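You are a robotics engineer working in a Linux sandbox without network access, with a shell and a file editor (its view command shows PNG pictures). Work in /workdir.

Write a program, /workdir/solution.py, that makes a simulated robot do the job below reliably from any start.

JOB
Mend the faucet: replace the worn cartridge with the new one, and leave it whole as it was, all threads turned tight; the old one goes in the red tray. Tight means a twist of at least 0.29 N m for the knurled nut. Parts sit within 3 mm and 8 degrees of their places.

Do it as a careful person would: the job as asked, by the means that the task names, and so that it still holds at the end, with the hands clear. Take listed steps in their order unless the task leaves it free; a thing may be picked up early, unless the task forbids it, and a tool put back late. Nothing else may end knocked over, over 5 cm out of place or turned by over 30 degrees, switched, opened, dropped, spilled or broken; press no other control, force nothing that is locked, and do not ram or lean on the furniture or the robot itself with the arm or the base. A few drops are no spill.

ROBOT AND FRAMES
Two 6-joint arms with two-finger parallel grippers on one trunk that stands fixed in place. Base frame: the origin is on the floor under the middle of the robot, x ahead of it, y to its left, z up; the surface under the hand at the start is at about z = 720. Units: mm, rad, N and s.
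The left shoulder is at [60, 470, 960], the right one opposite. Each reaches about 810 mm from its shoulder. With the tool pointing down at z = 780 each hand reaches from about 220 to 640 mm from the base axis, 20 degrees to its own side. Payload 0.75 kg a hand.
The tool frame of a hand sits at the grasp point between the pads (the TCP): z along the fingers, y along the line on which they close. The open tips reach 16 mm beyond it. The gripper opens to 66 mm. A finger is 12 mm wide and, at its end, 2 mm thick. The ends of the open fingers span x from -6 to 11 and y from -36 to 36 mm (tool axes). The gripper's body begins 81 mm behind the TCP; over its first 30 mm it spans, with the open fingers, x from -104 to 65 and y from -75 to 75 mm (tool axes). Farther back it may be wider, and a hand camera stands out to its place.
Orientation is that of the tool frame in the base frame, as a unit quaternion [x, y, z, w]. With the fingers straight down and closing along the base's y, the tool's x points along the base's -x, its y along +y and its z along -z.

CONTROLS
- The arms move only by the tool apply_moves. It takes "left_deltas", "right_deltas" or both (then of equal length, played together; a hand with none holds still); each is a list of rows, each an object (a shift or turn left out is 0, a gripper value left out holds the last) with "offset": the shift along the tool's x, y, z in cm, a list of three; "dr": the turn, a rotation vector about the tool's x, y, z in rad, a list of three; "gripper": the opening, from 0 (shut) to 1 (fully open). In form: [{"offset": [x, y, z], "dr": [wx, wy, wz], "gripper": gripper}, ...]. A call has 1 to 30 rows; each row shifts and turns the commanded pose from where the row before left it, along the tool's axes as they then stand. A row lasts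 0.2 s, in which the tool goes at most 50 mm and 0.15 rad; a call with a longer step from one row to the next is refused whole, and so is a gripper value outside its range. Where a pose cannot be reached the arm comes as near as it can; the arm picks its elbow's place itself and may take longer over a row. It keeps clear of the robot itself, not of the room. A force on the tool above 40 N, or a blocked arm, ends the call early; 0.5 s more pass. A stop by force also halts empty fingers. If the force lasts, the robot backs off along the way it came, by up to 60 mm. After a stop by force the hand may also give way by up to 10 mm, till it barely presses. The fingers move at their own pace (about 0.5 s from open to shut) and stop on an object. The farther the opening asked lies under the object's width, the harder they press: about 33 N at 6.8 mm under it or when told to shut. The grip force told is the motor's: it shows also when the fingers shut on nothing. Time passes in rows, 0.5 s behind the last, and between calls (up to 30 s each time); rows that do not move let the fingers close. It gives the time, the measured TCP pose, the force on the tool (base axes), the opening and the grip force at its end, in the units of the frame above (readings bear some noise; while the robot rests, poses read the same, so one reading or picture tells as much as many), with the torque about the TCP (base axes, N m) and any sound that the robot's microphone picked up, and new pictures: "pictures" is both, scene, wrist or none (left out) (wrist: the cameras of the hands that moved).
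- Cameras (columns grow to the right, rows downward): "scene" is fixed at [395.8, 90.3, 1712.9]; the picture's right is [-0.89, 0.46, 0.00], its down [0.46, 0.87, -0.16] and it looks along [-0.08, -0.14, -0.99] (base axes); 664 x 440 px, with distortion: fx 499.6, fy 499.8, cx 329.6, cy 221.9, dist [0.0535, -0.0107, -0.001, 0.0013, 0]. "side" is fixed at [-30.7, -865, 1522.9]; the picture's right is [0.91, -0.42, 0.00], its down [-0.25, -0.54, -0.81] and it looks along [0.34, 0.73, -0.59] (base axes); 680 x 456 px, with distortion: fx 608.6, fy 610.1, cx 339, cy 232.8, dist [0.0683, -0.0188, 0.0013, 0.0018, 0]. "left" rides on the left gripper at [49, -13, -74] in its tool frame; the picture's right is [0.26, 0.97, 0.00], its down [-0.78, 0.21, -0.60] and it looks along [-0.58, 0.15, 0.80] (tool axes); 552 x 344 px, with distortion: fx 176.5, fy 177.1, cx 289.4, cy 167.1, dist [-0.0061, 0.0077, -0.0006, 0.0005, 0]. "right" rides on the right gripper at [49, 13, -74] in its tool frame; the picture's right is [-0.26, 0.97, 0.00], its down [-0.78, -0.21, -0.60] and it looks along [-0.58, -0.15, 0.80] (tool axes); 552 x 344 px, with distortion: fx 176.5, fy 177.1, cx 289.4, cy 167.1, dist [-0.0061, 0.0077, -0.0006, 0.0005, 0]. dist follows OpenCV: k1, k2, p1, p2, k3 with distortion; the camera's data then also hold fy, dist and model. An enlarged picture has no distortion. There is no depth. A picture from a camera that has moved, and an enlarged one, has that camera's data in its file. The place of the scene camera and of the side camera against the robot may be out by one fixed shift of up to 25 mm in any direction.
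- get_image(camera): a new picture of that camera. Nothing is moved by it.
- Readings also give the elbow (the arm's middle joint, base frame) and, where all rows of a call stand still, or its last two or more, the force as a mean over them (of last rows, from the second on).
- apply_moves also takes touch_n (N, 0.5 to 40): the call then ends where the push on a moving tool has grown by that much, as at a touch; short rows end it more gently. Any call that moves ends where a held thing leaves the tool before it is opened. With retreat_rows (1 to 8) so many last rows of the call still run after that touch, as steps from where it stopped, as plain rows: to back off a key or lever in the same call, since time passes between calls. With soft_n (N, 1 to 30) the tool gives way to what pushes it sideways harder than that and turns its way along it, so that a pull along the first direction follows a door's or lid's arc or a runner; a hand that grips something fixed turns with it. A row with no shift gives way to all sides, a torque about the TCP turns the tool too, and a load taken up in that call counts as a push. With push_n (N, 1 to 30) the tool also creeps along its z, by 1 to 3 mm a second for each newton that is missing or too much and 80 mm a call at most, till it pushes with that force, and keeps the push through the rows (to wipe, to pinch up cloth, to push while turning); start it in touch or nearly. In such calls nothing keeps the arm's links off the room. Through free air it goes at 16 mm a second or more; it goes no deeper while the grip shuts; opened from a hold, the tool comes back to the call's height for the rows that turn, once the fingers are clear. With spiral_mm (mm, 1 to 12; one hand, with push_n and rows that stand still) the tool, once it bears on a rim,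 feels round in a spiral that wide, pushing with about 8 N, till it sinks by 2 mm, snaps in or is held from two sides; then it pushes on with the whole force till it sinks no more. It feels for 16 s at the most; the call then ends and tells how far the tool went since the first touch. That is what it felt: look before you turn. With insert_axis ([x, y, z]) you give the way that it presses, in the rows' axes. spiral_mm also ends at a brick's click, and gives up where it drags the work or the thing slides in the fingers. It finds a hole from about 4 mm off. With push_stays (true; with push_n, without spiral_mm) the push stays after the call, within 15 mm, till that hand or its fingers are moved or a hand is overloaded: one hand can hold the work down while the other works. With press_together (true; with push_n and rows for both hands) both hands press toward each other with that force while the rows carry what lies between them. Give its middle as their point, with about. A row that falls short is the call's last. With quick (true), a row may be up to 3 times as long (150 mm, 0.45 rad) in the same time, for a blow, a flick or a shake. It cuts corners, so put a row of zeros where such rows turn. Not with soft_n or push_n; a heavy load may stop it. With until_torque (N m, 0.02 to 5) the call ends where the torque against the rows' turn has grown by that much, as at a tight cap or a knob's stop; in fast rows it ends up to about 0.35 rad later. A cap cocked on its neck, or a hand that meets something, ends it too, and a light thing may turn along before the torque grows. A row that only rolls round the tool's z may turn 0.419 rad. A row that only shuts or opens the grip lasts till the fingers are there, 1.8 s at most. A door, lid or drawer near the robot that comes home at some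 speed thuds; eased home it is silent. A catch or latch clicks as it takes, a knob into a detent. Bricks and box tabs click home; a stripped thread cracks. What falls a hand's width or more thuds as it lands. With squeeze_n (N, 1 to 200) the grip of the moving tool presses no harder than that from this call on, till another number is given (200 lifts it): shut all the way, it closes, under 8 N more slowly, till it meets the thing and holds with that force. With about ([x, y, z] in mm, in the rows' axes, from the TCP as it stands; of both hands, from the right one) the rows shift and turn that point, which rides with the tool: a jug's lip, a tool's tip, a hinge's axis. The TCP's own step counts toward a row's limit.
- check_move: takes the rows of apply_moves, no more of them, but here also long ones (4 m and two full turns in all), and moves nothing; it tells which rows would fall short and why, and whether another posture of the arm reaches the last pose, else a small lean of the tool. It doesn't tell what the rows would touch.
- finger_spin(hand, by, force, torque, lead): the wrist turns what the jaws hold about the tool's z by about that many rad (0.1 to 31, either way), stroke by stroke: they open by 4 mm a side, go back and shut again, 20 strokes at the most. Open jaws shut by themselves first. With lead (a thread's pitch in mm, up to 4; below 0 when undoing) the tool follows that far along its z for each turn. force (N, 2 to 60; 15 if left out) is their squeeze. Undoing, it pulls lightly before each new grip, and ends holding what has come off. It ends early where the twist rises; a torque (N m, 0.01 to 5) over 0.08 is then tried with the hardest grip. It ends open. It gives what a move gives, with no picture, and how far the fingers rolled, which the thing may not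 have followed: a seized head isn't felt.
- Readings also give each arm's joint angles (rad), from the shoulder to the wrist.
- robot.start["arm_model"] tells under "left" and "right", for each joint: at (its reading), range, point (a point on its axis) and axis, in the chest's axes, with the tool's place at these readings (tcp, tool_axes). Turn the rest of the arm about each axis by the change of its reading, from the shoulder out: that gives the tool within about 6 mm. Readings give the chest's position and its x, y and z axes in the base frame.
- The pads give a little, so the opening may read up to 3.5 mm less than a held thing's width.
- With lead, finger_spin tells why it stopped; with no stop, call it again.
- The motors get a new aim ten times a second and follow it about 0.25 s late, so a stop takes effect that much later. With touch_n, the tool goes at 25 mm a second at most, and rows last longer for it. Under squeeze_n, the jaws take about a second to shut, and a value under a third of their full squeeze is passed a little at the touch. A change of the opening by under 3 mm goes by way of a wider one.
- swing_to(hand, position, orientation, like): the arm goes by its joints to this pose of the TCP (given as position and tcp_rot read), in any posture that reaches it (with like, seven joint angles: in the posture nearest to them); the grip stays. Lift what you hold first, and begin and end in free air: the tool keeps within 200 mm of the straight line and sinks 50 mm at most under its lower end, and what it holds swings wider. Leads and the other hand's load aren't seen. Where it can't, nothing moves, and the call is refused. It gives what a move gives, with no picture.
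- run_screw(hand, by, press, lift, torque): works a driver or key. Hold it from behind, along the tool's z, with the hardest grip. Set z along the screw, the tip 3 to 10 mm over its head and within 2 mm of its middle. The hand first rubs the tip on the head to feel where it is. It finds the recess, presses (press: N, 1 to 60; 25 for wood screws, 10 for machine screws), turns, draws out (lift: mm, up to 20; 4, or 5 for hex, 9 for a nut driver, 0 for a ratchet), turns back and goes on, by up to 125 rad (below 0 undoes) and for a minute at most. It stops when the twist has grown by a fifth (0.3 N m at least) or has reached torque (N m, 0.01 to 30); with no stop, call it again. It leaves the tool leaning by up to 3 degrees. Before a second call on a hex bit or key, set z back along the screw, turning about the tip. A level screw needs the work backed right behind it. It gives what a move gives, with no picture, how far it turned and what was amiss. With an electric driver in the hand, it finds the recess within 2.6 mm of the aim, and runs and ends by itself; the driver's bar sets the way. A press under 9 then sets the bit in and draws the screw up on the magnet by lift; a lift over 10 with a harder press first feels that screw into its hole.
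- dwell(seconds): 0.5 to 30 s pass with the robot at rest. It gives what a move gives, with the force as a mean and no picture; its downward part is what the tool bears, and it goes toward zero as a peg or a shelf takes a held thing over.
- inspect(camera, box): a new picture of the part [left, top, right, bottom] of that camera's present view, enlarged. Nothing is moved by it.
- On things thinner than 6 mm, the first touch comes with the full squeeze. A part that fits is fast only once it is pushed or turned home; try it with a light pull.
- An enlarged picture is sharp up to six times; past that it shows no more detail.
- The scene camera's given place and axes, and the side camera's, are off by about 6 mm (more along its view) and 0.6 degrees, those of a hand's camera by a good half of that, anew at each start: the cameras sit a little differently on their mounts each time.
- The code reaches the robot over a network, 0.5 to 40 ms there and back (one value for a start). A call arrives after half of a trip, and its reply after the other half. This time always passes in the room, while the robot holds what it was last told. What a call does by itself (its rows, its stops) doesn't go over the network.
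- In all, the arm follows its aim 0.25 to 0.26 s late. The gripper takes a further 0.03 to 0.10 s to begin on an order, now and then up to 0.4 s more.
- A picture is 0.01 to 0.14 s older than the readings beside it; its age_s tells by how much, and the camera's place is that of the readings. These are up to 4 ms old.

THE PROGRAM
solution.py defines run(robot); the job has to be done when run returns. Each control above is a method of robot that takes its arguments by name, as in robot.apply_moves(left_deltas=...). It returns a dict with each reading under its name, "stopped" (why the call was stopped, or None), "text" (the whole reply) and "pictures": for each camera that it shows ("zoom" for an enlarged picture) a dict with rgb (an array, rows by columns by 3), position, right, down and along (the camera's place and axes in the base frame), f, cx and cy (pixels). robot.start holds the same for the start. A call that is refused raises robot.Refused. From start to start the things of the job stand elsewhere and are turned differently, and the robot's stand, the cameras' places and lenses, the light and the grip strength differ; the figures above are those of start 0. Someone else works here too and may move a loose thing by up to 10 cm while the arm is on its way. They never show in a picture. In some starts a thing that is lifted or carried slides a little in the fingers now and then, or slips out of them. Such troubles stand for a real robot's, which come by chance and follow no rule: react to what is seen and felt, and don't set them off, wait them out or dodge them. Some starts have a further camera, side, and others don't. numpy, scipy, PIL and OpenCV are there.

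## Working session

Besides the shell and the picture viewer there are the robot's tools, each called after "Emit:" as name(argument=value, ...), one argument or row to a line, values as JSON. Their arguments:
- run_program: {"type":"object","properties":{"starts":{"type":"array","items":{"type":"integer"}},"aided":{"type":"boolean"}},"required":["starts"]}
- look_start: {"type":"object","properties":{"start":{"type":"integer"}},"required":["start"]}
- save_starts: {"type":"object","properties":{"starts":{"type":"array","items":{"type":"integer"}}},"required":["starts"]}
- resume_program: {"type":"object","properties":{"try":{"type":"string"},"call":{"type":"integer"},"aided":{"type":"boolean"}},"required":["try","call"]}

Start 0 reads:
t: 0.0
left_position: [343.6, 84.6, 1012.0]
left_tcp_rot: [0.0, 1.0, 0.006, -0.004]
left_contact_force: [-0.6, 0.9, -0.5]
left_wrist_torque: [-0.03, -0.05, -0.02]
left_width: 66.1
left_grip_force: 0.0
left_joint angles: [0.937, 0.44, 0.0, 1.112, 0.0, 1.604, 0.935]
left_elbow: [168.0, 324.2, 1206.1]
right_position: [438.1, -271.7, 1013.1]
right_tcp_rot: [-0.001, 1.0, -0.003, -0.005]
right_contact_force: [-0.5, 0.4, -0.2]
right_wrist_torque: [-0.02, 0.03, -0.01]
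right_width: 66.1
right_grip_force: 0.0
right_joint angles: [0.483, 0.244, 0.0, 1.407, 0.0, 1.503, 0.482]
right_elbow: [175.0, -410.0, 1237.1]
chest position: [0.1, -0.2, 959.9]
chest axes: [[1.0, 0.0, 0.0], [0.0, 1.0, 0.0], [0.0, 0.0, 1.0]]
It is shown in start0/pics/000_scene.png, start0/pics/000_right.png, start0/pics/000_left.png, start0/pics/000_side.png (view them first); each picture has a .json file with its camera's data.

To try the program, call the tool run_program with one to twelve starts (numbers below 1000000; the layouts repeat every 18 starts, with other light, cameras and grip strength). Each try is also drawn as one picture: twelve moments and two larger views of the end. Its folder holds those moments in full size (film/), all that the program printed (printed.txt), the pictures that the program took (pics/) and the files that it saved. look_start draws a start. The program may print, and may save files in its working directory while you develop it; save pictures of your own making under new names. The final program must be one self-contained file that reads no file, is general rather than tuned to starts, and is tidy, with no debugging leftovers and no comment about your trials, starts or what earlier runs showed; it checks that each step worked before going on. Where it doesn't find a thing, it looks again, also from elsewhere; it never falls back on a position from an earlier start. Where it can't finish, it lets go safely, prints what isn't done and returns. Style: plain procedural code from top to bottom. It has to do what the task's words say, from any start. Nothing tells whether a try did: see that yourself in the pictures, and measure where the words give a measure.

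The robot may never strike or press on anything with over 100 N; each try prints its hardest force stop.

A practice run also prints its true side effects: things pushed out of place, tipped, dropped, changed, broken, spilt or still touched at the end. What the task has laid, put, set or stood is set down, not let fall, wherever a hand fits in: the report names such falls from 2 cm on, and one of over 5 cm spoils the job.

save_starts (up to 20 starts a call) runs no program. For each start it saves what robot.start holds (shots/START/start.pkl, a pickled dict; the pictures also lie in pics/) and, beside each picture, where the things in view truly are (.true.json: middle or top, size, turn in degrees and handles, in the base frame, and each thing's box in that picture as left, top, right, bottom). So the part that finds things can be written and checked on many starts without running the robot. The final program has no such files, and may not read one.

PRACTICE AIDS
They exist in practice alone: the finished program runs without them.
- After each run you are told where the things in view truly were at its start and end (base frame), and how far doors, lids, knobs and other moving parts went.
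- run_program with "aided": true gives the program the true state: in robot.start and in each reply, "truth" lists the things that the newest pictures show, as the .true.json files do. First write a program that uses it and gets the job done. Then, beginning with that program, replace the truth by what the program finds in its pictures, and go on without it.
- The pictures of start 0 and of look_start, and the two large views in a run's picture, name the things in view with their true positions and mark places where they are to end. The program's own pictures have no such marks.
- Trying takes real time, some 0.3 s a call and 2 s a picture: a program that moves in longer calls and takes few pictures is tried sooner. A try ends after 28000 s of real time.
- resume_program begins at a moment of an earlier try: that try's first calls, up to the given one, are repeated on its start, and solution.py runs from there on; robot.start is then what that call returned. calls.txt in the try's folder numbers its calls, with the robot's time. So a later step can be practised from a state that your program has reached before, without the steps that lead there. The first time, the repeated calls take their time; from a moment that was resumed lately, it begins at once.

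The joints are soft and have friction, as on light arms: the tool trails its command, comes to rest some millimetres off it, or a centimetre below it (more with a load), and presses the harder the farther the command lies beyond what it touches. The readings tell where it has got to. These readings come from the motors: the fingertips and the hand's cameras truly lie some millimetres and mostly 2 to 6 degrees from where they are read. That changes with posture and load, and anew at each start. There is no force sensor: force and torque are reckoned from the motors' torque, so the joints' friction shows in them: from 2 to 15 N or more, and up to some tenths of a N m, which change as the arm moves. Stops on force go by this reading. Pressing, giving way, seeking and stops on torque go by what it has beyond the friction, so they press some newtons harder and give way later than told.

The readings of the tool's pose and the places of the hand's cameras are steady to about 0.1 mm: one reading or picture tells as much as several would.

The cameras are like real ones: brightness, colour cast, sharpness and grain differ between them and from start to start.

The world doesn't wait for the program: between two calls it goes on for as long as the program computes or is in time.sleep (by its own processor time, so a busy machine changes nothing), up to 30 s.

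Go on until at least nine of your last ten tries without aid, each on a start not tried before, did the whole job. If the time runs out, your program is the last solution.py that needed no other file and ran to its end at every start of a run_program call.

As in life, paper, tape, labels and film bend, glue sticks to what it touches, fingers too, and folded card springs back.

```bash
cd /workdir; ls -laR . | head -60; for f in start0/pics/*.json; do echo $f; cat $f; echo; done; nproc; free -g; python3 -V
```

```text
.:
total 16
drwxr-xr-x  4 agent agent 4096 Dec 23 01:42 .
drwxr-xr-x 22 root  root  4096 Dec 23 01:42 ..
drwxr-xr-x  2 agent agent 4096 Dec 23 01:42 pics
drwxr-xr-x  3 agent agent 4096 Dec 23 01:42 start0

./pics:
total 8
drwxr-xr-x 2 agent agent 4096 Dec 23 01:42 .
drwxr-xr-x 4 agent agent 4096 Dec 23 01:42 ..

./start0:
total 12
drwxr-xr-x 3 agent agent 4096 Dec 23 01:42 .
drwxr-xr-x 4 agent agent 4096 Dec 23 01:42 ..
drwxr-xr-x 2 agent agent 4096 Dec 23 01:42 pics

./start0/pics:
total 1416
drwxr-xr-x 2 agent agent   4096 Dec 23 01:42 .
drwxr-xr-x 3 agent agent   4096 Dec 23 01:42 ..
-rw-r--r-- 1 agent agent    272 Jan  1  1970 000_left.json
-rw-r--r-- 1 agent agent 261283 Jan  1  1970 000_left.png
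-rw-r--r-- 1 agent agent    278 Jan  1  1970 000_right.json
-rw-r--r-- 1 agent agent 251743 Jan  1  1970 000_right.png
-rw-r--r-- 1 agent agent    272 Jan  1  1970 000_scene.json
-rw-r--r-- 1 agent agent 443390 Jan  1  1970 000_scene.png
-rw-r--r-- 1 agent agent    275 Jan  1  1970 000_side.json
-rw-r--r-- 1 agent agent 459514 Jan  1  1970 000_side.png
start0/pics/000_left.json
{"position": [295.9, 69.8, 1086.6], "right": [-0.2565, 0.9665, 0.014], "down": [0.7799, 0.1984, 0.5937], "along": [0.571, 0.1632, -0.8046], "f": 176.5, "cx": 289.4, "cy": 167.1, "fy": 177.1, "dist": [-0.0061, 0.0077, -0.0006, 0.0005, 0], "model": "radial", "age_s": 0.092}
start0/pics/000_right.json
{"position": [389.5, -257.1, 1087.3], "right": [0.2542, 0.9672, -0.0063], "down": [0.7814, -0.2015, 0.5906], "along": [0.5699, -0.1551, -0.8069], "f": 176.5, "cx": 289.4, "cy": 167.1, "fy": 177.1, "dist": [-0.0061, 0.0077, -0.0006, 0.0005, 0], "model": "radial", "age_s": 0.098}
start0/pics/000_scene.json
{"position": [395.8, 90.3, 1712.9], "right": [-0.886, 0.4638, 0.0], "down": [0.4576, 0.8742, -0.1626], "along": [-0.0754, -0.1441, -0.9867], "f": 499.6, "cx": 329.6, "cy": 221.9, "fy": 499.8, "dist": [0.0535, -0.0107, -0.001, 0.0013, 0], "model": "radial", "age_s": 0.091}
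start0/pics/000_side.json
{"position": [-30.7, -865.0, 1522.9], "right": [0.9058, -0.4238, 0.0], "down": [-0.2504, -0.5352, -0.8067], "along": [0.3419, 0.7307, -0.5909], "f": 608.6, "cx": 339.0, "cy": 232.8, "fy": 610.1, "dist": [0.0683, -0.0188, 0.0013, 0.0018, 0], "model": "radial", "age_s": 0.079}
2
               total        used        free      shared  buff/cache   available
Mem:               3           0           3           0           0           3
Swap:              0           0           0
Python 3.13.15
```

View /workdir/start0/pics/000_scene.png

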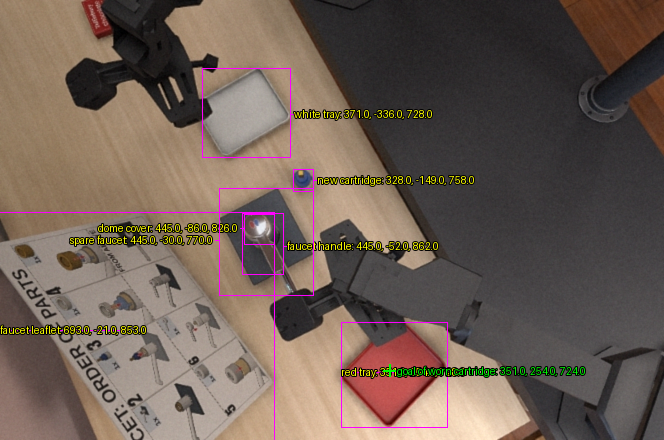

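View /workdir/start0/pics/000_side.png

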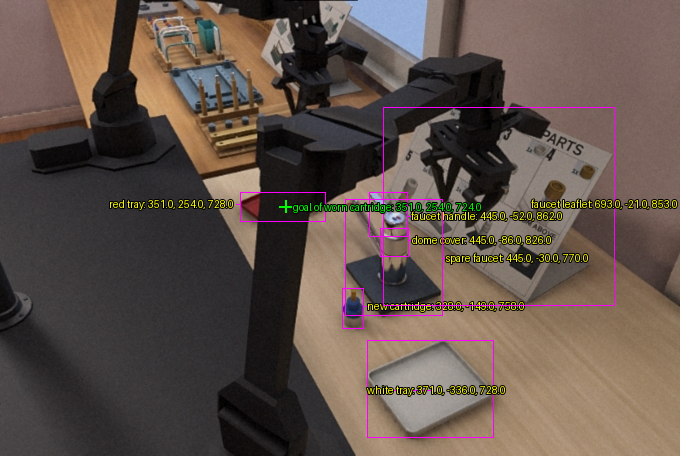

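View /workdir/start0/pics/000_right.png

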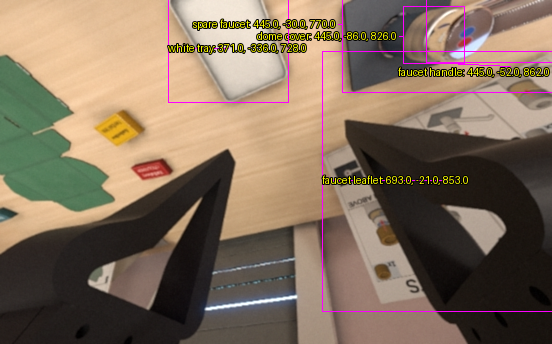

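View /workdir/start0/pics/000_left.png

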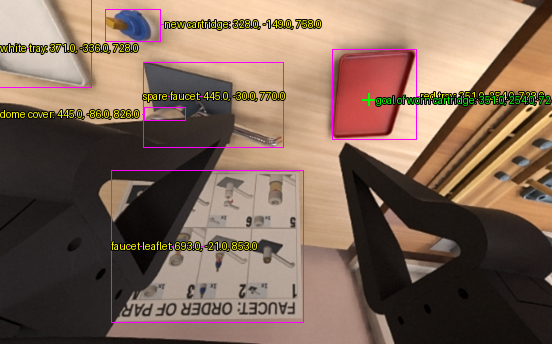

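Emit:
save_starts(
  starts=[0,1,2,3,4,5,6,7,8,9,10,11,12,13,14,15,16,17],
)

```text
shots/0: start.pkl, pics/000_scene.true.json, pics/000_right.true.json, pics/000_left.true.json, pics/000_side.true.json
shots/1: start.pkl, pics/000_scene.true.json, pics/000_right.true.json, pics/000_left.true.json, pics/000_side.true.json
shots/2: start.pkl, pics/000_scene.true.json, pics/000_right.true.json, pics/000_left.true.json, pics/000_side.true.json
shots/3: start.pkl, pics/000_scene.true.json, pics/000_right.true.json, pics/000_left.true.json, pics/000_side.true.json
shots/4: start.pkl, pics/000_scene.true.json, pics/000_right.true.json, pics/000_left.true.json, pics/000_side.true.json
shots/5: start.pkl, pics/000_scene.true.json, pics/000_right.true.json, pics/000_left.true.json, pics/000_side.true.json
shots/6: start.pkl, pics/000_scene.true.json, pics/000_right.true.json, pics/000_left.true.json, pics/000_side.true.json
shots/7: start.pkl, pics/000_scene.true.json, pics/000_right.true.json, pics/000_left.true.json, pics/000_side.true.json
shots/8: start.pkl, pics/000_scene.true.json, pics/000_right.true.json, pics/000_left.true.json, pics/000_side.true.json
shots/9: start.pkl, pics/000_scene.true.json, pics/000_right.true.json, pics/000_left.true.json, pics/000_side.true.json
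shots/10: start.pkl, pics/000_scene.true.json, pics/000_right.true.json, pics/000_left.true.json, pics/000_side.true.json
shots/11: start.pkl, pics/000_scene.true.json, pics/000_right.true.json, pics/000_left.true.json, pics/000_side.true.json
shots/12: start.pkl, pics/000_scene.true.json, pics/000_right.true.json, pics/000_left.true.json, pics/000_side.true.json
shots/13: start.pkl, pics/000_scene.true.json, pics/000_right.true.json, pics/000_left.true.json, pics/000_side.true.json
shots/14: start.pkl, pics/000_scene.true.json, pics/000_right.true.json, pics/000_left.true.json, pics/000_side.true.json
shots/15: start.pkl, pics/000_scene.true.json, pics/000_right.true.json, pics/000_left.true.json, pics/000_side.true.json
shots/16: start.pkl, pics/000_scene.true.json, pics/000_right.true.json, pics/000_left.true.json, pics/000_side.true.json
shots/17: start.pkl, pics/000_scene.true.json, pics/000_right.true.json, pics/000_left.true.json, pics/000_side.true.json
```

```bash
cd /workdir; ls -R shots | head -40; cat shots/0/pics/*scene*.true.json; pip list 2>/dev/null
```

```text
shots:
0
1
10
11
12
13
14
15
16
17
2
3
4
5
6
7
8
9

shots/0:
pics
start.pkl

shots/0/pics:
000_left.json
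000_left.png
000_left.true.json
000_right.json
000_right.png
000_right.true.json
000_scene.json
000_scene.png
000_scene.true.json
000_side.json
000_side.png
000_side.true.json

shots/1:
pics
{"time_s": 0.0, "things": [{"name": "new cartridge", "centre": [328.0, -149.0, 758.0], "size": [35.0, 38.0, 76.0], "yaw": -115.0, "tilt": 0, "foot_top_z": [720.0, 796.0], "box": [293, 169, 313, 191]}, {"name": "faucet handle", "centre": [445.0, -52.0, 862.0], "size": [111.0, 44.0, 35.0], "yaw": -90.0, "tilt": 3, "foot_top_z": [842.0, 882.0], "box": [242, 213, 283, 274]}, {"name": "dome cover", "centre": [445.0, -86.0, 826.0], "size": [49.0, 49.0, 39.0], "yaw": -90.0, "tilt": 0, "foot_top_z": [806.0, 845.0], "box": [244, 214, 274, 244]}, {"name": "scrap", "top": [351.0, 254.0, 724.0], "size": [124.0, 154.0], "yaw": -74.0}, {"name": "white tray", "centre": [371.0, -336.0, 728.0], "size": [130.0, 160.0, 16.0], "yaw": -87.0, "tilt": 0, "foot_top_z": [720.0, 736.0], "box": [202, 68, 290, 157]}, {"name": "spare faucet", "centre": [445.0, -30.0, 770.0], "size": [261.0, 130.0, 100.0], "yaw": -90.0, "tilt": 0, "foot_top_z": [720.0, 820.0], "box": [219, 188, 313, 295]}, {"name": "red tray", "centre": [351.0, 254.0, 728.0], "size": [130.0, 160.0, 16.0], "yaw": -74.0, "tilt": 0, "foot_top_z": [720.0, 736.0], "box": [341, 322, 447, 427]}, {"name": "faucet leaflet", "centre": [693.0, -21.0, 853.0], "size": [420.0, 193.0, 265.0], "yaw": -79.0, "tilt": 0, "foot_top_z": [720.0, 985.0], "box": [-12, 212, 274, 448]}]}
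```

```bash
cd /workdir; python3 -c "
import pickle,json,glob
import numpy as np
s=pickle.load(open('shots/0/start.pkl','rb'))
for k,v in s.items():
    if k=='pictures':
        for c,p in v.items(): print(c,{a:(b.shape if hasattr(b,'shape') and b.size>20 else b) for a,b in p.items()})
    else: print(k,v)
for i in range(18):
    th={}
    for f in glob.glob(f'shots/{i}/pics/*.true.json'):
        for t in json.load(open(f))['things']: th[t['name']]=t
    s=pickle.load(open(f'shots/{i}/start.pkl','rb'))
    print(i,list(s['pictures']),s['left_position'],s['right_position'],s['chest position'], s['pictures']['scene']['position'],s['pictures']['scene']['rgb'].shape,s['pictures']['left']['rgb'].shape,s['pictures']['left']['f'])
    for n,t in sorted(th.items()): print('    ',n,t.get('centre',t.get('top')),t['size'],t['yaw'],t.get('foot_top_z'))
"; python3 -c "import cv2,scipy,numpy;print(cv2.__version__,scipy.__version__,numpy.__version__)"; python3 -c "import matplotlib"; python3 -c "import numba"; which gcc
```

```text
stopped None
text t: 0.0
left_position: [343.6, 84.6, 1012.0]
left_tcp_rot: [0.0, 1.0, 0.006, -0.004]
left_contact_force: [-0.6, 0.9, -0.5]
left_wrist_torque: [-0.03, -0.05, -0.02]
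left_width: 66.1
left_grip_force: 0.0
left_joint angles: [0.937, 0.44, 0.0, 1.112, 0.0, 1.604, 0.935]
left_elbow: [168.0, 324.2, 1206.1]
right_position: [438.1, -271.7, 1013.1]
right_tcp_rot: [-0.001, 1.0, -0.003, -0.005]
right_contact_force: [-0.5, 0.4, -0.2]
right_wrist_torque: [-0.02, 0.03, -0.01]
right_width: 66.1
right_grip_force: 0.0
right_joint angles: [0.483, 0.244, 0.0, 1.407, 0.0, 1.503, 0.482]
right_elbow: [175.0, -410.0, 1237.1]
chest position: [0.1, -0.2, 959.9]
chest axes: [[1.0, 0.0, 0.0], [0.0, 1.0, 0.0], [0.0, 0.0, 1.0]]
t 0.0
left_position [343.6, 84.6, 1012.0]
left_tcp_rot [0.0, 1.0, 0.006, -0.004]
left_contact_force [-0.6, 0.9, -0.5]
left_wrist_torque [-0.03, -0.05, -0.02]
left_width 66.1
left_grip_force 0.0
left_joint angles [0.937, 0.44, 0.0, 1.112, 0.0, 1.604, 0.935]
left_elbow [168.0, 324.2, 1206.1]
right_position [438.1, -271.7, 1013.1]
right_tcp_rot [-0.001, 1.0, -0.003, -0.005]
right_contact_force [-0.5, 0.4, -0.2]
right_wrist_torque [-0.02, 0.03, -0.01]
right_width 66.1
right_grip_force 0.0
right_joint angles [0.483, 0.244, 0.0, 1.407, 0.0, 1.503, 0.482]
right_elbow [175.0, -410.0, 1237.1]
chest position [0.1, -0.2, 959.9]
chest axes [[1.0, 0.0, 0.0], [0.0, 1.0, 0.0], [0.0, 0.0, 1.0]]
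scene {'position': array([ 395.8,   90.3, 1712.9]), 'right': array([-0.886 ,  0.4638,  0.    ]), 'down': array([ 0.4576,  0.8742, -0.1626]), 'along': array([-0.0754, -0.1441, -0.9867]), 'f': 499.6, 'cx': 329.6, 'cy': 221.9, 'fy': 499.8, 'dist': array([ 0.0535, -0.0107, -0.001 ,  0.0013,  0.    ]), 'model': 'radial', 'age_s': 0.091, 'rgb': (440, 664, 3)}
right {'position': array([ 389.5, -257.1, 1087.3]), 'right': array([ 0.2542,  0.9672, -0.0063]), 'down': array([ 0.7814, -0.2015,  0.5906]), 'along': array([ 0.5699, -0.1551, -0.8069]), 'f': 176.5, 'cx': 289.4, 'cy': 167.1, 'fy': 177.1, 'dist': array([-0.0061,  0.0077, -0.0006,  0.0005,  0.    ]), 'model': 'radial', 'age_s': 0.098, 'rgb': (344, 552, 3)}
left {'position': array([ 295.9,   69.8, 1086.6]), 'right': array([-0.2565,  0.9665,  0.014 ]), 'down': array([0.7799, 0.1984, 0.5937]), 'along': array([ 0.571 ,  0.1632, -0.8046]), 'f': 176.5, 'cx': 289.4, 'cy': 167.1, 'fy': 177.1, 'dist': array([-0.0061,  0.0077, -0.0006,  0.0005,  0.    ]), 'model': 'radial', 'age_s': 0.092, 'rgb': (344, 552, 3)}
side {'position': array([ -30.7, -865. , 1522.9]), 'right': array([ 0.9058, -0.4238,  0.    ]), 'down': array([-0.2504, -0.5352, -0.8067]), 'along': array([ 0.3419,  0.7307, -0.5909]), 'f': 608.6, 'cx': 339.0, 'cy': 232.8, 'fy': 610.1, 'dist': array([ 0.0683, -0.0188,  0.0013,  0.0018,  0.    ]), 'model': 'radial', 'age_s': 0.079, 'rgb': (456, 680, 3)}
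arm_model {'left': {'at': [0.93654, 0.4393, 0.0, 1.11247, 0.00052, 1.60466, 0.93585], 'range': [[-3.05433, 3.05433], [-1.81514, 1.22173], [0.0, 0.0], [0.03491, 3.10669], [-3.05433, 3.05433], [-1.8326, 2.19911], [-3.05433, 3.05433]], 'point': [[60.0, 470.0, -48.0], [60.0, 470.0, 0.0], [60.0, 470.0, 0.0], [167.5, 323.8, 246.2], [286.0, 162.8, 250.0], [345.3, 82.2, 251.9], [344.3, 83.4, 147.2]], 'axis': [[0.0, 0.0, -1.0], [0.8055, 0.5926, 0.0], [0.0, 0.0, 0.0], [0.8055, 0.5926, 0.0], [-0.5925, 0.8053, -0.0191], [0.8055, 0.5926, -0.0005], [0.0093, -0.0117, 0.9999]], 'slides': [False, False, False, False, False, False, False], 'tcp': [343.5, 84.6, 52.2], 'tool_axes': [[-1.0, -0.0002, 0.0085], [-0.0001, 0.9999, 0.0117], [-0.0085, 0.0117, -0.9999]]}, 'right': {'at': [0.48293, 0.244, 0.0, 1.40691, 0.00035, 1.5029, 0.48084], 'range': [[-3.05433, 3.05433], [-1.81514, 1.22173], [0.0, 0.0], [0.03491, 3.10669], [-3.05433, 3.05433], [-1.8326, 2.19911], [-3.05433, 3.05433]], 'point': [[60.0, -470.0, -48.1], [60.0, -470.0, 0.0], [60.0, -470.0, 0.0], [175.3, -409.5, 276.7], [351.9, -316.9, 260.8], [440.2, -270.6, 252.8], [439.0, -271.2, 148.0]], 'axis': [[0.0, 0.0, 1.0], [-0.4644, 0.8856, 0.0], [0.0, 0.0, 0.0], [-0.4644, 0.8856, 0.0], [0.8828, 0.4629, -0.0799], [-0.4644, 0.8856, 0.0003], [-0.0109, -0.0053, -0.9999]], 'slides': [False, False, False, False, False, False, False], 'tcp': [438.1, -271.7, 53.0], 'tool_axes': [[-0.9999, -0.0012, 0.0101], [-0.0013, 1.0, -0.0053], [-0.0101, -0.0053, -0.9999]]}}
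0 ['scene', 'right', 'left', 'side'] [343.6, 84.6, 1012.0] [438.1, -271.7, 1013.1] [0.1, -0.2, 959.9] [ 395.8   90.3 1712.9] (440, 664, 3) (344, 552, 3) 176.5
     dome cover [445.0, -86.0, 826.0] [49.0, 49.0, 39.0] -90.0 [806.0, 845.0]
     faucet handle [445.0, -52.0, 862.0] [111.0, 44.0, 35.0] -90.0 [842.0, 882.0]
     faucet leaflet [693.0, -21.0, 853.0] [420.0, 193.0, 265.0] -79.0 [720.0, 985.0]
     new cartridge [328.0, -149.0, 758.0] [35.0, 38.0, 76.0] -115.0 [720.0, 796.0]
     red tray [351.0, 254.0, 728.0] [130.0, 160.0, 16.0] -74.0 [720.0, 736.0]
     scrap [351.0, 254.0, 724.0] [124.0, 154.0] -74.0 None
     spare faucet [445.0, -30.0, 770.0] [261.0, 130.0, 100.0] -90.0 [720.0, 820.0]
     white tray [371.0, -336.0, 728.0] [130.0, 160.0, 16.0] -87.0 [720.0, 736.0]
1 ['scene', 'right', 'left', 'side'] [266.8, 113.5, 1077.7] [309.8, -172.7, 1105.1] [0.0, 0.1, 960.0] [ -42.8   25.2 1994.6] (440, 664, 3) (344, 552, 3) 176.5
     dome cover [445.0, -36.0, 826.0] [49.0, 49.0, 39.0] -90.0 [806.0, 845.0]
     faucet handle [445.0, -2.0, 862.0] [111.0, 44.0, 35.0] -90.0 [842.0, 882.0]
     new cartridge [285.0, -169.0, 758.0] [35.0, 38.0, 76.0] 55.0 [720.0, 796.0]
     red tray [348.0, 283.0, 728.0] [130.0, 160.0, 16.0] -117.0 [720.0, 736.0]
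     scrap [348.0, 283.0, 724.0] [124.0, 154.0] -117.0 None
     spare faucet [445.0, 20.0, 770.0] [261.0, 130.0, 100.0] -90.0 [720.0, 820.0]
2 ['scene', 'right', 'left', 'side'] [327.0, 135.7, 1012.6] [267.0, -113.4, 1089.3] [-0.0, -0.1, 960.3] [ 391.4  252.9 1750.6] (440, 664, 3) (344, 552, 3) 176.5
     dome cover [395.0, -36.0, 826.0] [49.0, 49.0, 39.0] -90.0 [806.0, 845.0]
     faucet handle [395.0, -2.0, 862.0] [111.0, 44.0, 35.0] -90.0 [842.0, 882.0]
     new cartridge [513.0, -166.0, 758.0] [35.0, 38.0, 76.0] -83.0 [720.0, 796.0]
     red tray [483.0, 345.0, 728.0] [130.0, 160.0, 16.0] -52.0 [720.0, 736.0]
     scrap [483.0, 345.0, 724.0] [124.0, 154.0] -52.0 None
     spare faucet [395.0, 20.0, 770.0] [261.0, 130.0, 100.0] -90.0 [720.0, 820.0]
     white tray [333.0, -288.0, 728.0] [130.0, 160.0, 16.0] -73.0 [720.0, 736.0]
3 ['scene', 'right', 'left', 'side'] [338.3, 103.9, 1012.4] [344.8, -237.2, 1084.6] [-0.1, 0.2, 960.2] [  92.1 -196.6 1609.4] (440, 664, 3) (344, 552, 3) 176.5
     dome cover [395.0, -86.0, 826.0] [49.0, 49.0, 39.0] -90.0 [806.0, 845.0]
     faucet handle [395.0, -52.0, 862.0] [111.0, 44.0, 35.0] -90.0 [842.0, 882.0]
     faucet leaflet [605.0, 20.0, 853.0] [420.0, 193.0, 265.0] -94.0 [720.0, 985.0]
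     new cartridge [284.0, -101.0, 758.0] [35.0, 38.0, 76.0] 93.0 [720.0, 796.0]
     red tray [383.0, 197.0, 728.0] [130.0, 160.0, 16.0] -82.0 [720.0, 736.0]
     scrap [383.0, 197.0, 724.0] [124.0, 154.0] -82.0 None
     spare faucet [395.0, -30.0, 770.0] [261.0, 130.0, 100.0] -90.0 [720.0, 820.0]
     white tray [444.0, -307.0, 728.0] [130.0, 160.0, 16.0] -89.0 [720.0, 736.0]
4 ['scene', 'right', 'left', 'side'] [274.5, 92.1, 1071.8] [311.1, -169.7, 1117.1] [-0.1, -0.1, 960.1] [-7.970e+01  4.000e-01  1.985e+03] (440, 664, 3) (344, 552, 3) 176.5
     dome cover [445.0, -86.0, 826.0] [49.0, 49.0, 39.0] -90.0 [806.0, 845.0]
     faucet handle [445.0, -52.0, 862.0] [111.0, 44.0, 35.0] -90.0 [842.0, 882.0]
     new cartridge [386.0, -237.0, 758.0] [35.0, 38.0, 76.0] -1.0 [720.0, 796.0]
     red tray [315.0, 272.0, 728.0] [130.0, 160.0, 16.0] -86.0 [720.0, 736.0]
     scrap [315.0, 272.0, 724.0] [124.0, 154.0] -86.0 None
     spare faucet [445.0, -30.0, 770.0] [261.0, 130.0, 100.0] -90.0 [720.0, 820.0]
5 ['scene', 'right', 'left', 'side'] [280.9, 74.3, 1074.9] [293.9, -197.5, 1131.3] [0.0, -0.0, 959.8] [ 155.2  110.8 1669.4] (440, 664, 3) (344, 552, 3) 176.5
     dome cover [445.0, -86.0, 826.0] [49.0, 49.0, 39.0] -90.0 [806.0, 845.0]
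     faucet handle [445.0, -52.0, 862.0] [111.0, 44.0, 35.0] -90.0 [842.0, 882.0]
     new cartridge [450.0, -216.0, 758.0] [35.0, 38.0, 76.0] 179.0 [720.0, 796.0]
     red tray [399.0, 251.0, 728.0] [130.0, 160.0, 16.0] -80.0 [720.0, 736.0]
     scrap [399.0, 251.0, 724.0] [124.0, 154.0] -80.0 None
     spare faucet [445.0, -30.0, 770.0] [261.0, 130.0, 100.0] -90.0 [720.0, 820.0]
6 ['scene', 'right', 'left', 'side'] [332.2, 122.2, 1012.9] [351.3, -227.1, 1073.2] [-0.1, 0.0, 960.0] [ 400.4   44.1 1706.4] (440, 664, 3) (344, 552, 3) 176.5
     dome cover [445.0, -86.0, 826.0] [49.0, 49.0, 39.0] -90.0 [806.0, 845.0]
     faucet handle [445.0, -52.0, 862.0] [111.0, 44.0, 35.0] -90.0 [842.0, 882.0]
     faucet leaflet [648.0, 87.0, 853.0] [420.0, 193.0, 265.0] -94.0 [720.0, 985.0]
     new cartridge [447.0, -296.0, 758.0] [35.0, 38.0, 76.0] -102.0 [720.0, 796.0]
     red tray [405.0, 250.0, 728.0] [130.0, 160.0, 16.0] -95.0 [720.0, 736.0]
     scrap [405.0, 250.0, 724.0] [124.0, 154.0] -95.0 None
     spare faucet [445.0, -30.0, 770.0] [261.0, 130.0, 100.0] -90.0 [720.0, 820.0]
     white tray [313.0, -246.0, 728.0] [130.0, 160.0, 16.0] -92.0 [720.0, 736.0]
7 ['scene', 'right', 'left', 'side'] [325.9, 138.4, 1013.5] [399.4, -223.7, 1013.5] [0.2, -0.0, 959.8] [ 176.2    9.1 1713.9] (440, 664, 3) (344, 552, 3) 176.5
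     dome cover [395.0, -36.0, 826.0] [49.0, 49.0, 39.0] -90.0 [806.0, 845.0]
     faucet handle [395.0, -2.0, 862.0] [111.0, 44.0, 35.0] -90.0 [842.0, 882.0]
     faucet leaflet [705.0, 41.0, 853.0] [420.0, 193.0, 265.0] -94.0 [720.0, 985.0]
     new cartridge [276.0, -202.0, 758.0] [35.0, 38.0, 76.0] -55.0 [720.0, 796.0]
     red tray [347.0, 300.0, 728.0] [130.0, 160.0, 16.0] -97.0 [720.0, 736.0]
     scrap [347.0, 300.0, 724.0] [124.0, 154.0] -97.0 None
     spare faucet [395.0, 20.0, 770.0] [261.0, 130.0, 100.0] -90.0 [720.0, 820.0]
     white tray [485.0, -327.0, 728.0] [130.0, 160.0, 16.0] -56.0 [720.0, 736.0]
8 ['scene', 'right', 'left', 'side'] [285.8, 47.3, 1056.4] [345.9, -235.2, 1089.0] [0.1, -0.0, 959.8] [ 358.2  169.5 1699.9] (440, 664, 3) (344, 552, 3) 176.5
     dome cover [395.0, -136.0, 826.0] [49.0, 49.0, 39.0] -90.0 [806.0, 845.0]
     faucet handle [395.0, -102.0, 862.0] [111.0, 44.0, 35.0] -90.0 [842.0, 882.0]
     new cartridge [287.0, -191.0, 758.0] [35.0, 38.0, 76.0] -69.0 [720.0, 796.0]
     red tray [326.0, 256.0, 728.0] [130.0, 160.0, 16.0] -110.0 [720.0, 736.0]
     scrap [326.0, 256.0, 724.0] [124.0, 154.0] -110.0 None
     spare faucet [395.0, -80.0, 770.0] [261.0, 130.0, 100.0] -90.0 [720.0, 820.0]
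     white tray [360.0, -346.0, 728.0] [130.0, 160.0, 16.0] -59.0 [720.0, 736.0]
9 ['scene', 'right', 'left', 'side'] [326.6, 137.4, 1012.9] [317.4, -156.8, 1075.3] [-0.1, -0.0, 959.9] [ 151.8   64.7 1724.9] (440, 664, 3) (344, 552, 3) 176.5
     dome cover [395.0, -36.0, 826.0] [49.0, 49.0, 39.0] -90.0 [806.0, 845.0]
     faucet handle [395.0, -2.0, 862.0] [111.0, 44.0, 35.0] -90.0 [842.0, 882.0]
     faucet leaflet [647.0, -93.0, 853.0] [420.0, 193.0, 265.0] -90.0 [720.0, 985.0]
     new cartridge [479.0, -188.0, 758.0] [35.0, 38.0, 76.0] -73.0 [720.0, 796.0]
     red tray [408.0, 347.0, 728.0] [130.0, 160.0, 16.0] -91.0 [720.0, 736.0]
     scrap [408.0, 347.0, 724.0] [124.0, 154.0] -91.0 None
     spare faucet [395.0, 20.0, 770.0] [261.0, 130.0, 100.0] -90.0 [720.0, 820.0]
     white tray [337.0, -271.0, 728.0] [130.0, 160.0, 16.0] -60.0 [720.0, 736.0]
10 ['scene', 'right', 'left', 'side'] [317.9, 156.6, 1047.1] [310.9, -171.1, 1115.0] [-0.1, 0.1, 959.9] [ 460.2  144.6 1707.5] (440, 664, 3) (344, 552, 3) 176.5
     dome cover [395.0, -36.0, 826.0] [49.0, 49.0, 39.0] -90.0 [806.0, 845.0]
     faucet handle [395.0, -2.0, 862.0] [111.0, 44.0, 35.0] -90.0 [842.0, 882.0]
     faucet leaflet [651.0, 103.0, 853.0] [420.0, 193.0, 265.0] -94.0 [720.0, 985.0]
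     new cartridge [461.0, -184.0, 758.0] [35.0, 38.0, 76.0] -14.0 [720.0, 796.0]
     red tray [329.0, 324.0, 728.0] [130.0, 160.0, 16.0] -124.0 [720.0, 736.0]
     scrap [329.0, 324.0, 724.0] [124.0, 154.0] -124.0 None
     spare faucet [395.0, 20.0, 770.0] [261.0, 130.0, 100.0] -90.0 [720.0, 820.0]
11 ['scene', 'right', 'left', 'side'] [342.6, 91.6, 1012.3] [340.7, -241.9, 1052.5] [-0.1, 0.0, 960.1] [ 218.8 -917.5 1538.1] (440, 664, 3) (344, 552, 3) 176.5
     dome cover [495.0, -86.0, 826.0] [49.0, 49.0, 39.0] -90.0 [806.0, 845.0]
     faucet handle [495.0, -52.0, 862.0] [111.0, 44.0, 35.0] -90.0 [842.0, 882.0]
     new cartridge [556.0, -273.0, 758.0] [35.0, 38.0, 76.0] 89.0 [720.0, 796.0]
     red tray [517.0, 275.0, 728.0] [130.0, 160.0, 16.0] -84.0 [720.0, 736.0]
     scrap [517.0, 275.0, 724.0] [124.0, 154.0] -84.0 None
     spare faucet [495.0, -30.0, 770.0] [261.0, 130.0, 100.0] -90.0 [720.0, 820.0]
     white tray [402.0, -368.0, 728.0] [130.0, 160.0, 16.0] -80.0 [720.0, 736.0]
12 ['scene', 'right', 'left', 'side'] [422.6, 323.8, 1042.4] [277.8, -83.7, 1079.3] [0.0, 0.1, 959.9] [ 132.9  118.  1714.8] (440, 664, 3) (344, 552, 3) 176.5
     dome cover [445.0, 64.0, 826.0] [49.0, 49.0, 39.0] -90.0 [806.0, 845.0]
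     faucet handle [445.0, 98.0, 862.0] [111.0, 44.0, 35.0] -90.0 [842.0, 882.0]
     faucet leaflet [704.0, 201.0, 853.0] [420.0, 193.0, 265.0] -86.0 [720.0, 985.0]
     new cartridge [293.0, -103.0, 758.0] [35.0, 38.0, 76.0] 161.0 [720.0, 796.0]
     red tray [486.0, 369.0, 728.0] [130.0, 160.0, 16.0] -86.0 [720.0, 736.0]
     scrap [486.0, 369.0, 724.0] [124.0, 154.0] -86.0 None
     spare faucet [445.0, 120.0, 770.0] [261.0, 130.0, 100.0] -90.0 [720.0, 820.0]
     white tray [472.0, -179.0, 728.0] [130.0, 160.0, 16.0] -87.0 [720.0, 736.0]
13 ['scene', 'right', 'left', 'side'] [331.0, 125.3, 1012.7] [348.2, -232.3, 1073.3] [0.1, -0.0, 960.1] [  65.9  179.5 1988.4] (440, 664, 3) (344, 552, 3) 176.5
     dome cover [445.0, -86.0, 826.0] [49.0, 49.0, 39.0] -90.0 [806.0, 845.0]
     faucet handle [445.0, -52.0, 862.0] [111.0, 44.0, 35.0] -90.0 [842.0, 882.0]
     faucet leaflet [723.0, 54.0, 853.0] [420.0, 193.0, 265.0] -78.0 [720.0, 985.0]
     new cartridge [487.0, -236.0, 758.0] [35.0, 38.0, 76.0] 176.0 [720.0, 796.0]
     red tray [476.0, 283.0, 728.0] [130.0, 160.0, 16.0] -90.0 [720.0, 736.0]
     scrap [476.0, 283.0, 724.0] [124.0, 154.0] -90.0 None
     spare faucet [445.0, -30.0, 770.0] [261.0, 130.0, 100.0] -90.0 [720.0, 820.0]
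     white tray [344.0, -339.0, 728.0] [130.0, 160.0, 16.0] -100.0 [720.0, 736.0]
14 ['scene', 'right', 'left', 'side'] [274.6, 94.6, 1062.6] [313.4, -165.7, 1082.2] [0.0, 0.1, 959.9] [  39.8  -25.3 1642.5] (440, 664, 3) (344, 552, 3) 176.5
     dome cover [395.0, -86.0, 826.0] [49.0, 49.0, 39.0] -90.0 [806.0, 845.0]
     faucet handle [395.0, -52.0, 862.0] [111.0, 44.0, 35.0] -90.0 [842.0, 882.0]
     new cartridge [336.0, -223.0, 758.0] [35.0, 38.0, 76.0] 16.0 [720.0, 796.0]
     red tray [316.0, 200.0, 728.0] [130.0, 160.0, 16.0] -94.0 [720.0, 736.0]
     scrap [316.0, 200.0, 724.0] [124.0, 154.0] -94.0 None
     spare faucet [395.0, -30.0, 770.0] [261.0, 130.0, 100.0] -90.0 [720.0, 820.0]
     white tray [437.0, -386.0, 728.0] [130.0, 160.0, 16.0] -89.0 [720.0, 736.0]
15 ['scene', 'right', 'left', 'side'] [268.9, 107.6, 1087.2] [299.8, -189.4, 1085.0] [0.0, 0.1, 959.9] [ 196.9  149.4 1730.3] (440, 664, 3) (344, 552, 3) 176.5
     dome cover [445.0, -86.0, 826.0] [49.0, 49.0, 39.0] -90.0 [806.0, 845.0]
     faucet handle [445.0, -52.0, 862.0] [111.0, 44.0, 35.0] -90.0 [842.0, 882.0]
     new cartridge [307.0, -203.0, 758.0] [35.0, 38.0, 76.0] -90.0 [720.0, 796.0]
     red tray [347.0, 288.0, 728.0] [130.0, 160.0, 16.0] -88.0 [720.0, 736.0]
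     scrap [347.0, 288.0, 724.0] [124.0, 154.0] -88.0 None
     spare faucet [445.0, -30.0, 770.0] [261.0, 130.0, 100.0] -90.0 [720.0, 820.0]
16 ['scene', 'right', 'left', 'side'] [272.0, 100.7, 1060.9] [336.7, -110.1, 1049.1] [-0.1, -0.1, 959.9] [ 295.1  623.6 1485.2] (440, 664, 3) (344, 552, 3) 176.5
     dome cover [445.0, 14.0, 826.0] [49.0, 49.0, 39.0] -90.0 [806.0, 845.0]
     faucet handle [445.0, 48.0, 862.0] [111.0, 44.0, 35.0] -90.0 [842.0, 882.0]
     faucet leaflet [666.0, -18.0, 853.0] [420.0, 193.0, 265.0] -93.0 [720.0, 985.0]
     new cartridge [450.0, -254.0, 762.0] [35.0, 38.0, 76.0] -77.0 [724.0, 800.0]
     red tray [311.0, 305.0, 728.0] [130.0, 160.0, 16.0] -96.0 [720.0, 736.0]
     scrap [311.0, 305.0, 724.0] [124.0, 154.0] -96.0 None
     spare faucet [445.0, 70.0, 770.0] [261.0, 130.0, 100.0] -90.0 [720.0, 820.0]
     white tray [451.0, -254.0, 728.0] [130.0, 160.0, 16.0] -77.0 [720.0, 736.0]
17 ['scene', 'right', 'left', 'side'] [282.5, 65.2, 1072.2] [421.7, -315.0, 1037.9] [-0.1, 0.1, 960.0] [ 127.5  -83.8 1668.2] (440, 664, 3) (344, 552, 3) 176.5
     dome cover [395.0, -136.0, 826.0] [49.0, 49.0, 39.0] -90.0 [806.0, 845.0]
     faucet handle [395.0, -102.0, 862.0] [111.0, 44.0, 35.0] -90.0 [842.0, 882.0]
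     faucet leaflet [651.0, -36.0, 853.0] [420.0, 193.0, 265.0] -77.0 [720.0, 985.0]
     new cartridge [467.0, -249.0, 758.0] [35.0, 38.0, 76.0] 162.0 [720.0, 796.0]
     red tray [369.0, 240.0, 728.0] [130.0, 160.0, 16.0] -87.0 [720.0, 736.0]
     scrap [369.0, 240.0, 724.0] [124.0, 154.0] -87.0 None
     spare faucet [395.0, -80.0, 770.0] [261.0, 130.0, 100.0] -90.0 [720.0, 820.0]
     white tray [421.0, -379.0, 728.0] [130.0, 160.0, 16.0] -80.0 [720.0, 736.0]
4.12.0 1.16.1 2.3.5Traceback (most recent call last):
  File "<string>", line 1, in <module>
    import matplotlib
ModuleNotFoundError: No module named 'matplotlib'
Traceback (most recent call last):
  File "<string>", line 1, in <module>
    import numba
ModuleNotFoundError: No module named 'numba'
which: no gcc in (/usr/local/sbin:/usr/local/bin:/usr/sbin:/usr/bin:/sbin:/bin)
```

```bash
cd /workdir; mkdir -p v; cat > mont.py <<'E'
import cv2,numpy as np,sys
def mont(ims,cols,out,scale=1,labels=None):
    ims=[cv2.imread(i) if isinstance(i,str) else i for i in ims]
    ims=[cv2.resize(i,None,fx=scale,fy=scale,interpolation=cv2.INTER_AREA if scale<1 else cv2.INTER_CUBIC) if scale!=1 else i.copy() for i in ims]
    h=max(i.shape[0] for i in ims); w=max(i.shape[1] for i in ims)
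    rows=(len(ims)+cols-1)//cols
    M=np.zeros((rows*h,cols*w,3),np.uint8)
    for k,i in enumerate(ims):
        if labels: cv2.putText(i,str(labels[k]),(4,16),0,0.55,(0,255,0),2)
        M[k//cols*h:k//cols*h+i.shape[0],k%cols*w:k%cols*w+i.shape[1]]=i
    cv2.imwrite(out,M)
if __name__=='__main__':
    fs=sys.argv[4:]
    mont(fs,int(sys.argv[2]),sys.argv[1],float(sys.argv[3]),[f.split('/')[-1][:-4] for f in fs])
E
python3 -c "
from mont import *
mont([f'shots/{i}/pics/000_scene.png' for i in range(9)],3,'v/a.png',0.9,list(range(9)))
mont([f'shots/{i}/pics/000_scene.png' for i in range(9,18)],3,'v/b.png',0.9,list(range(9,18)))
"
```

```text
(no output)
```

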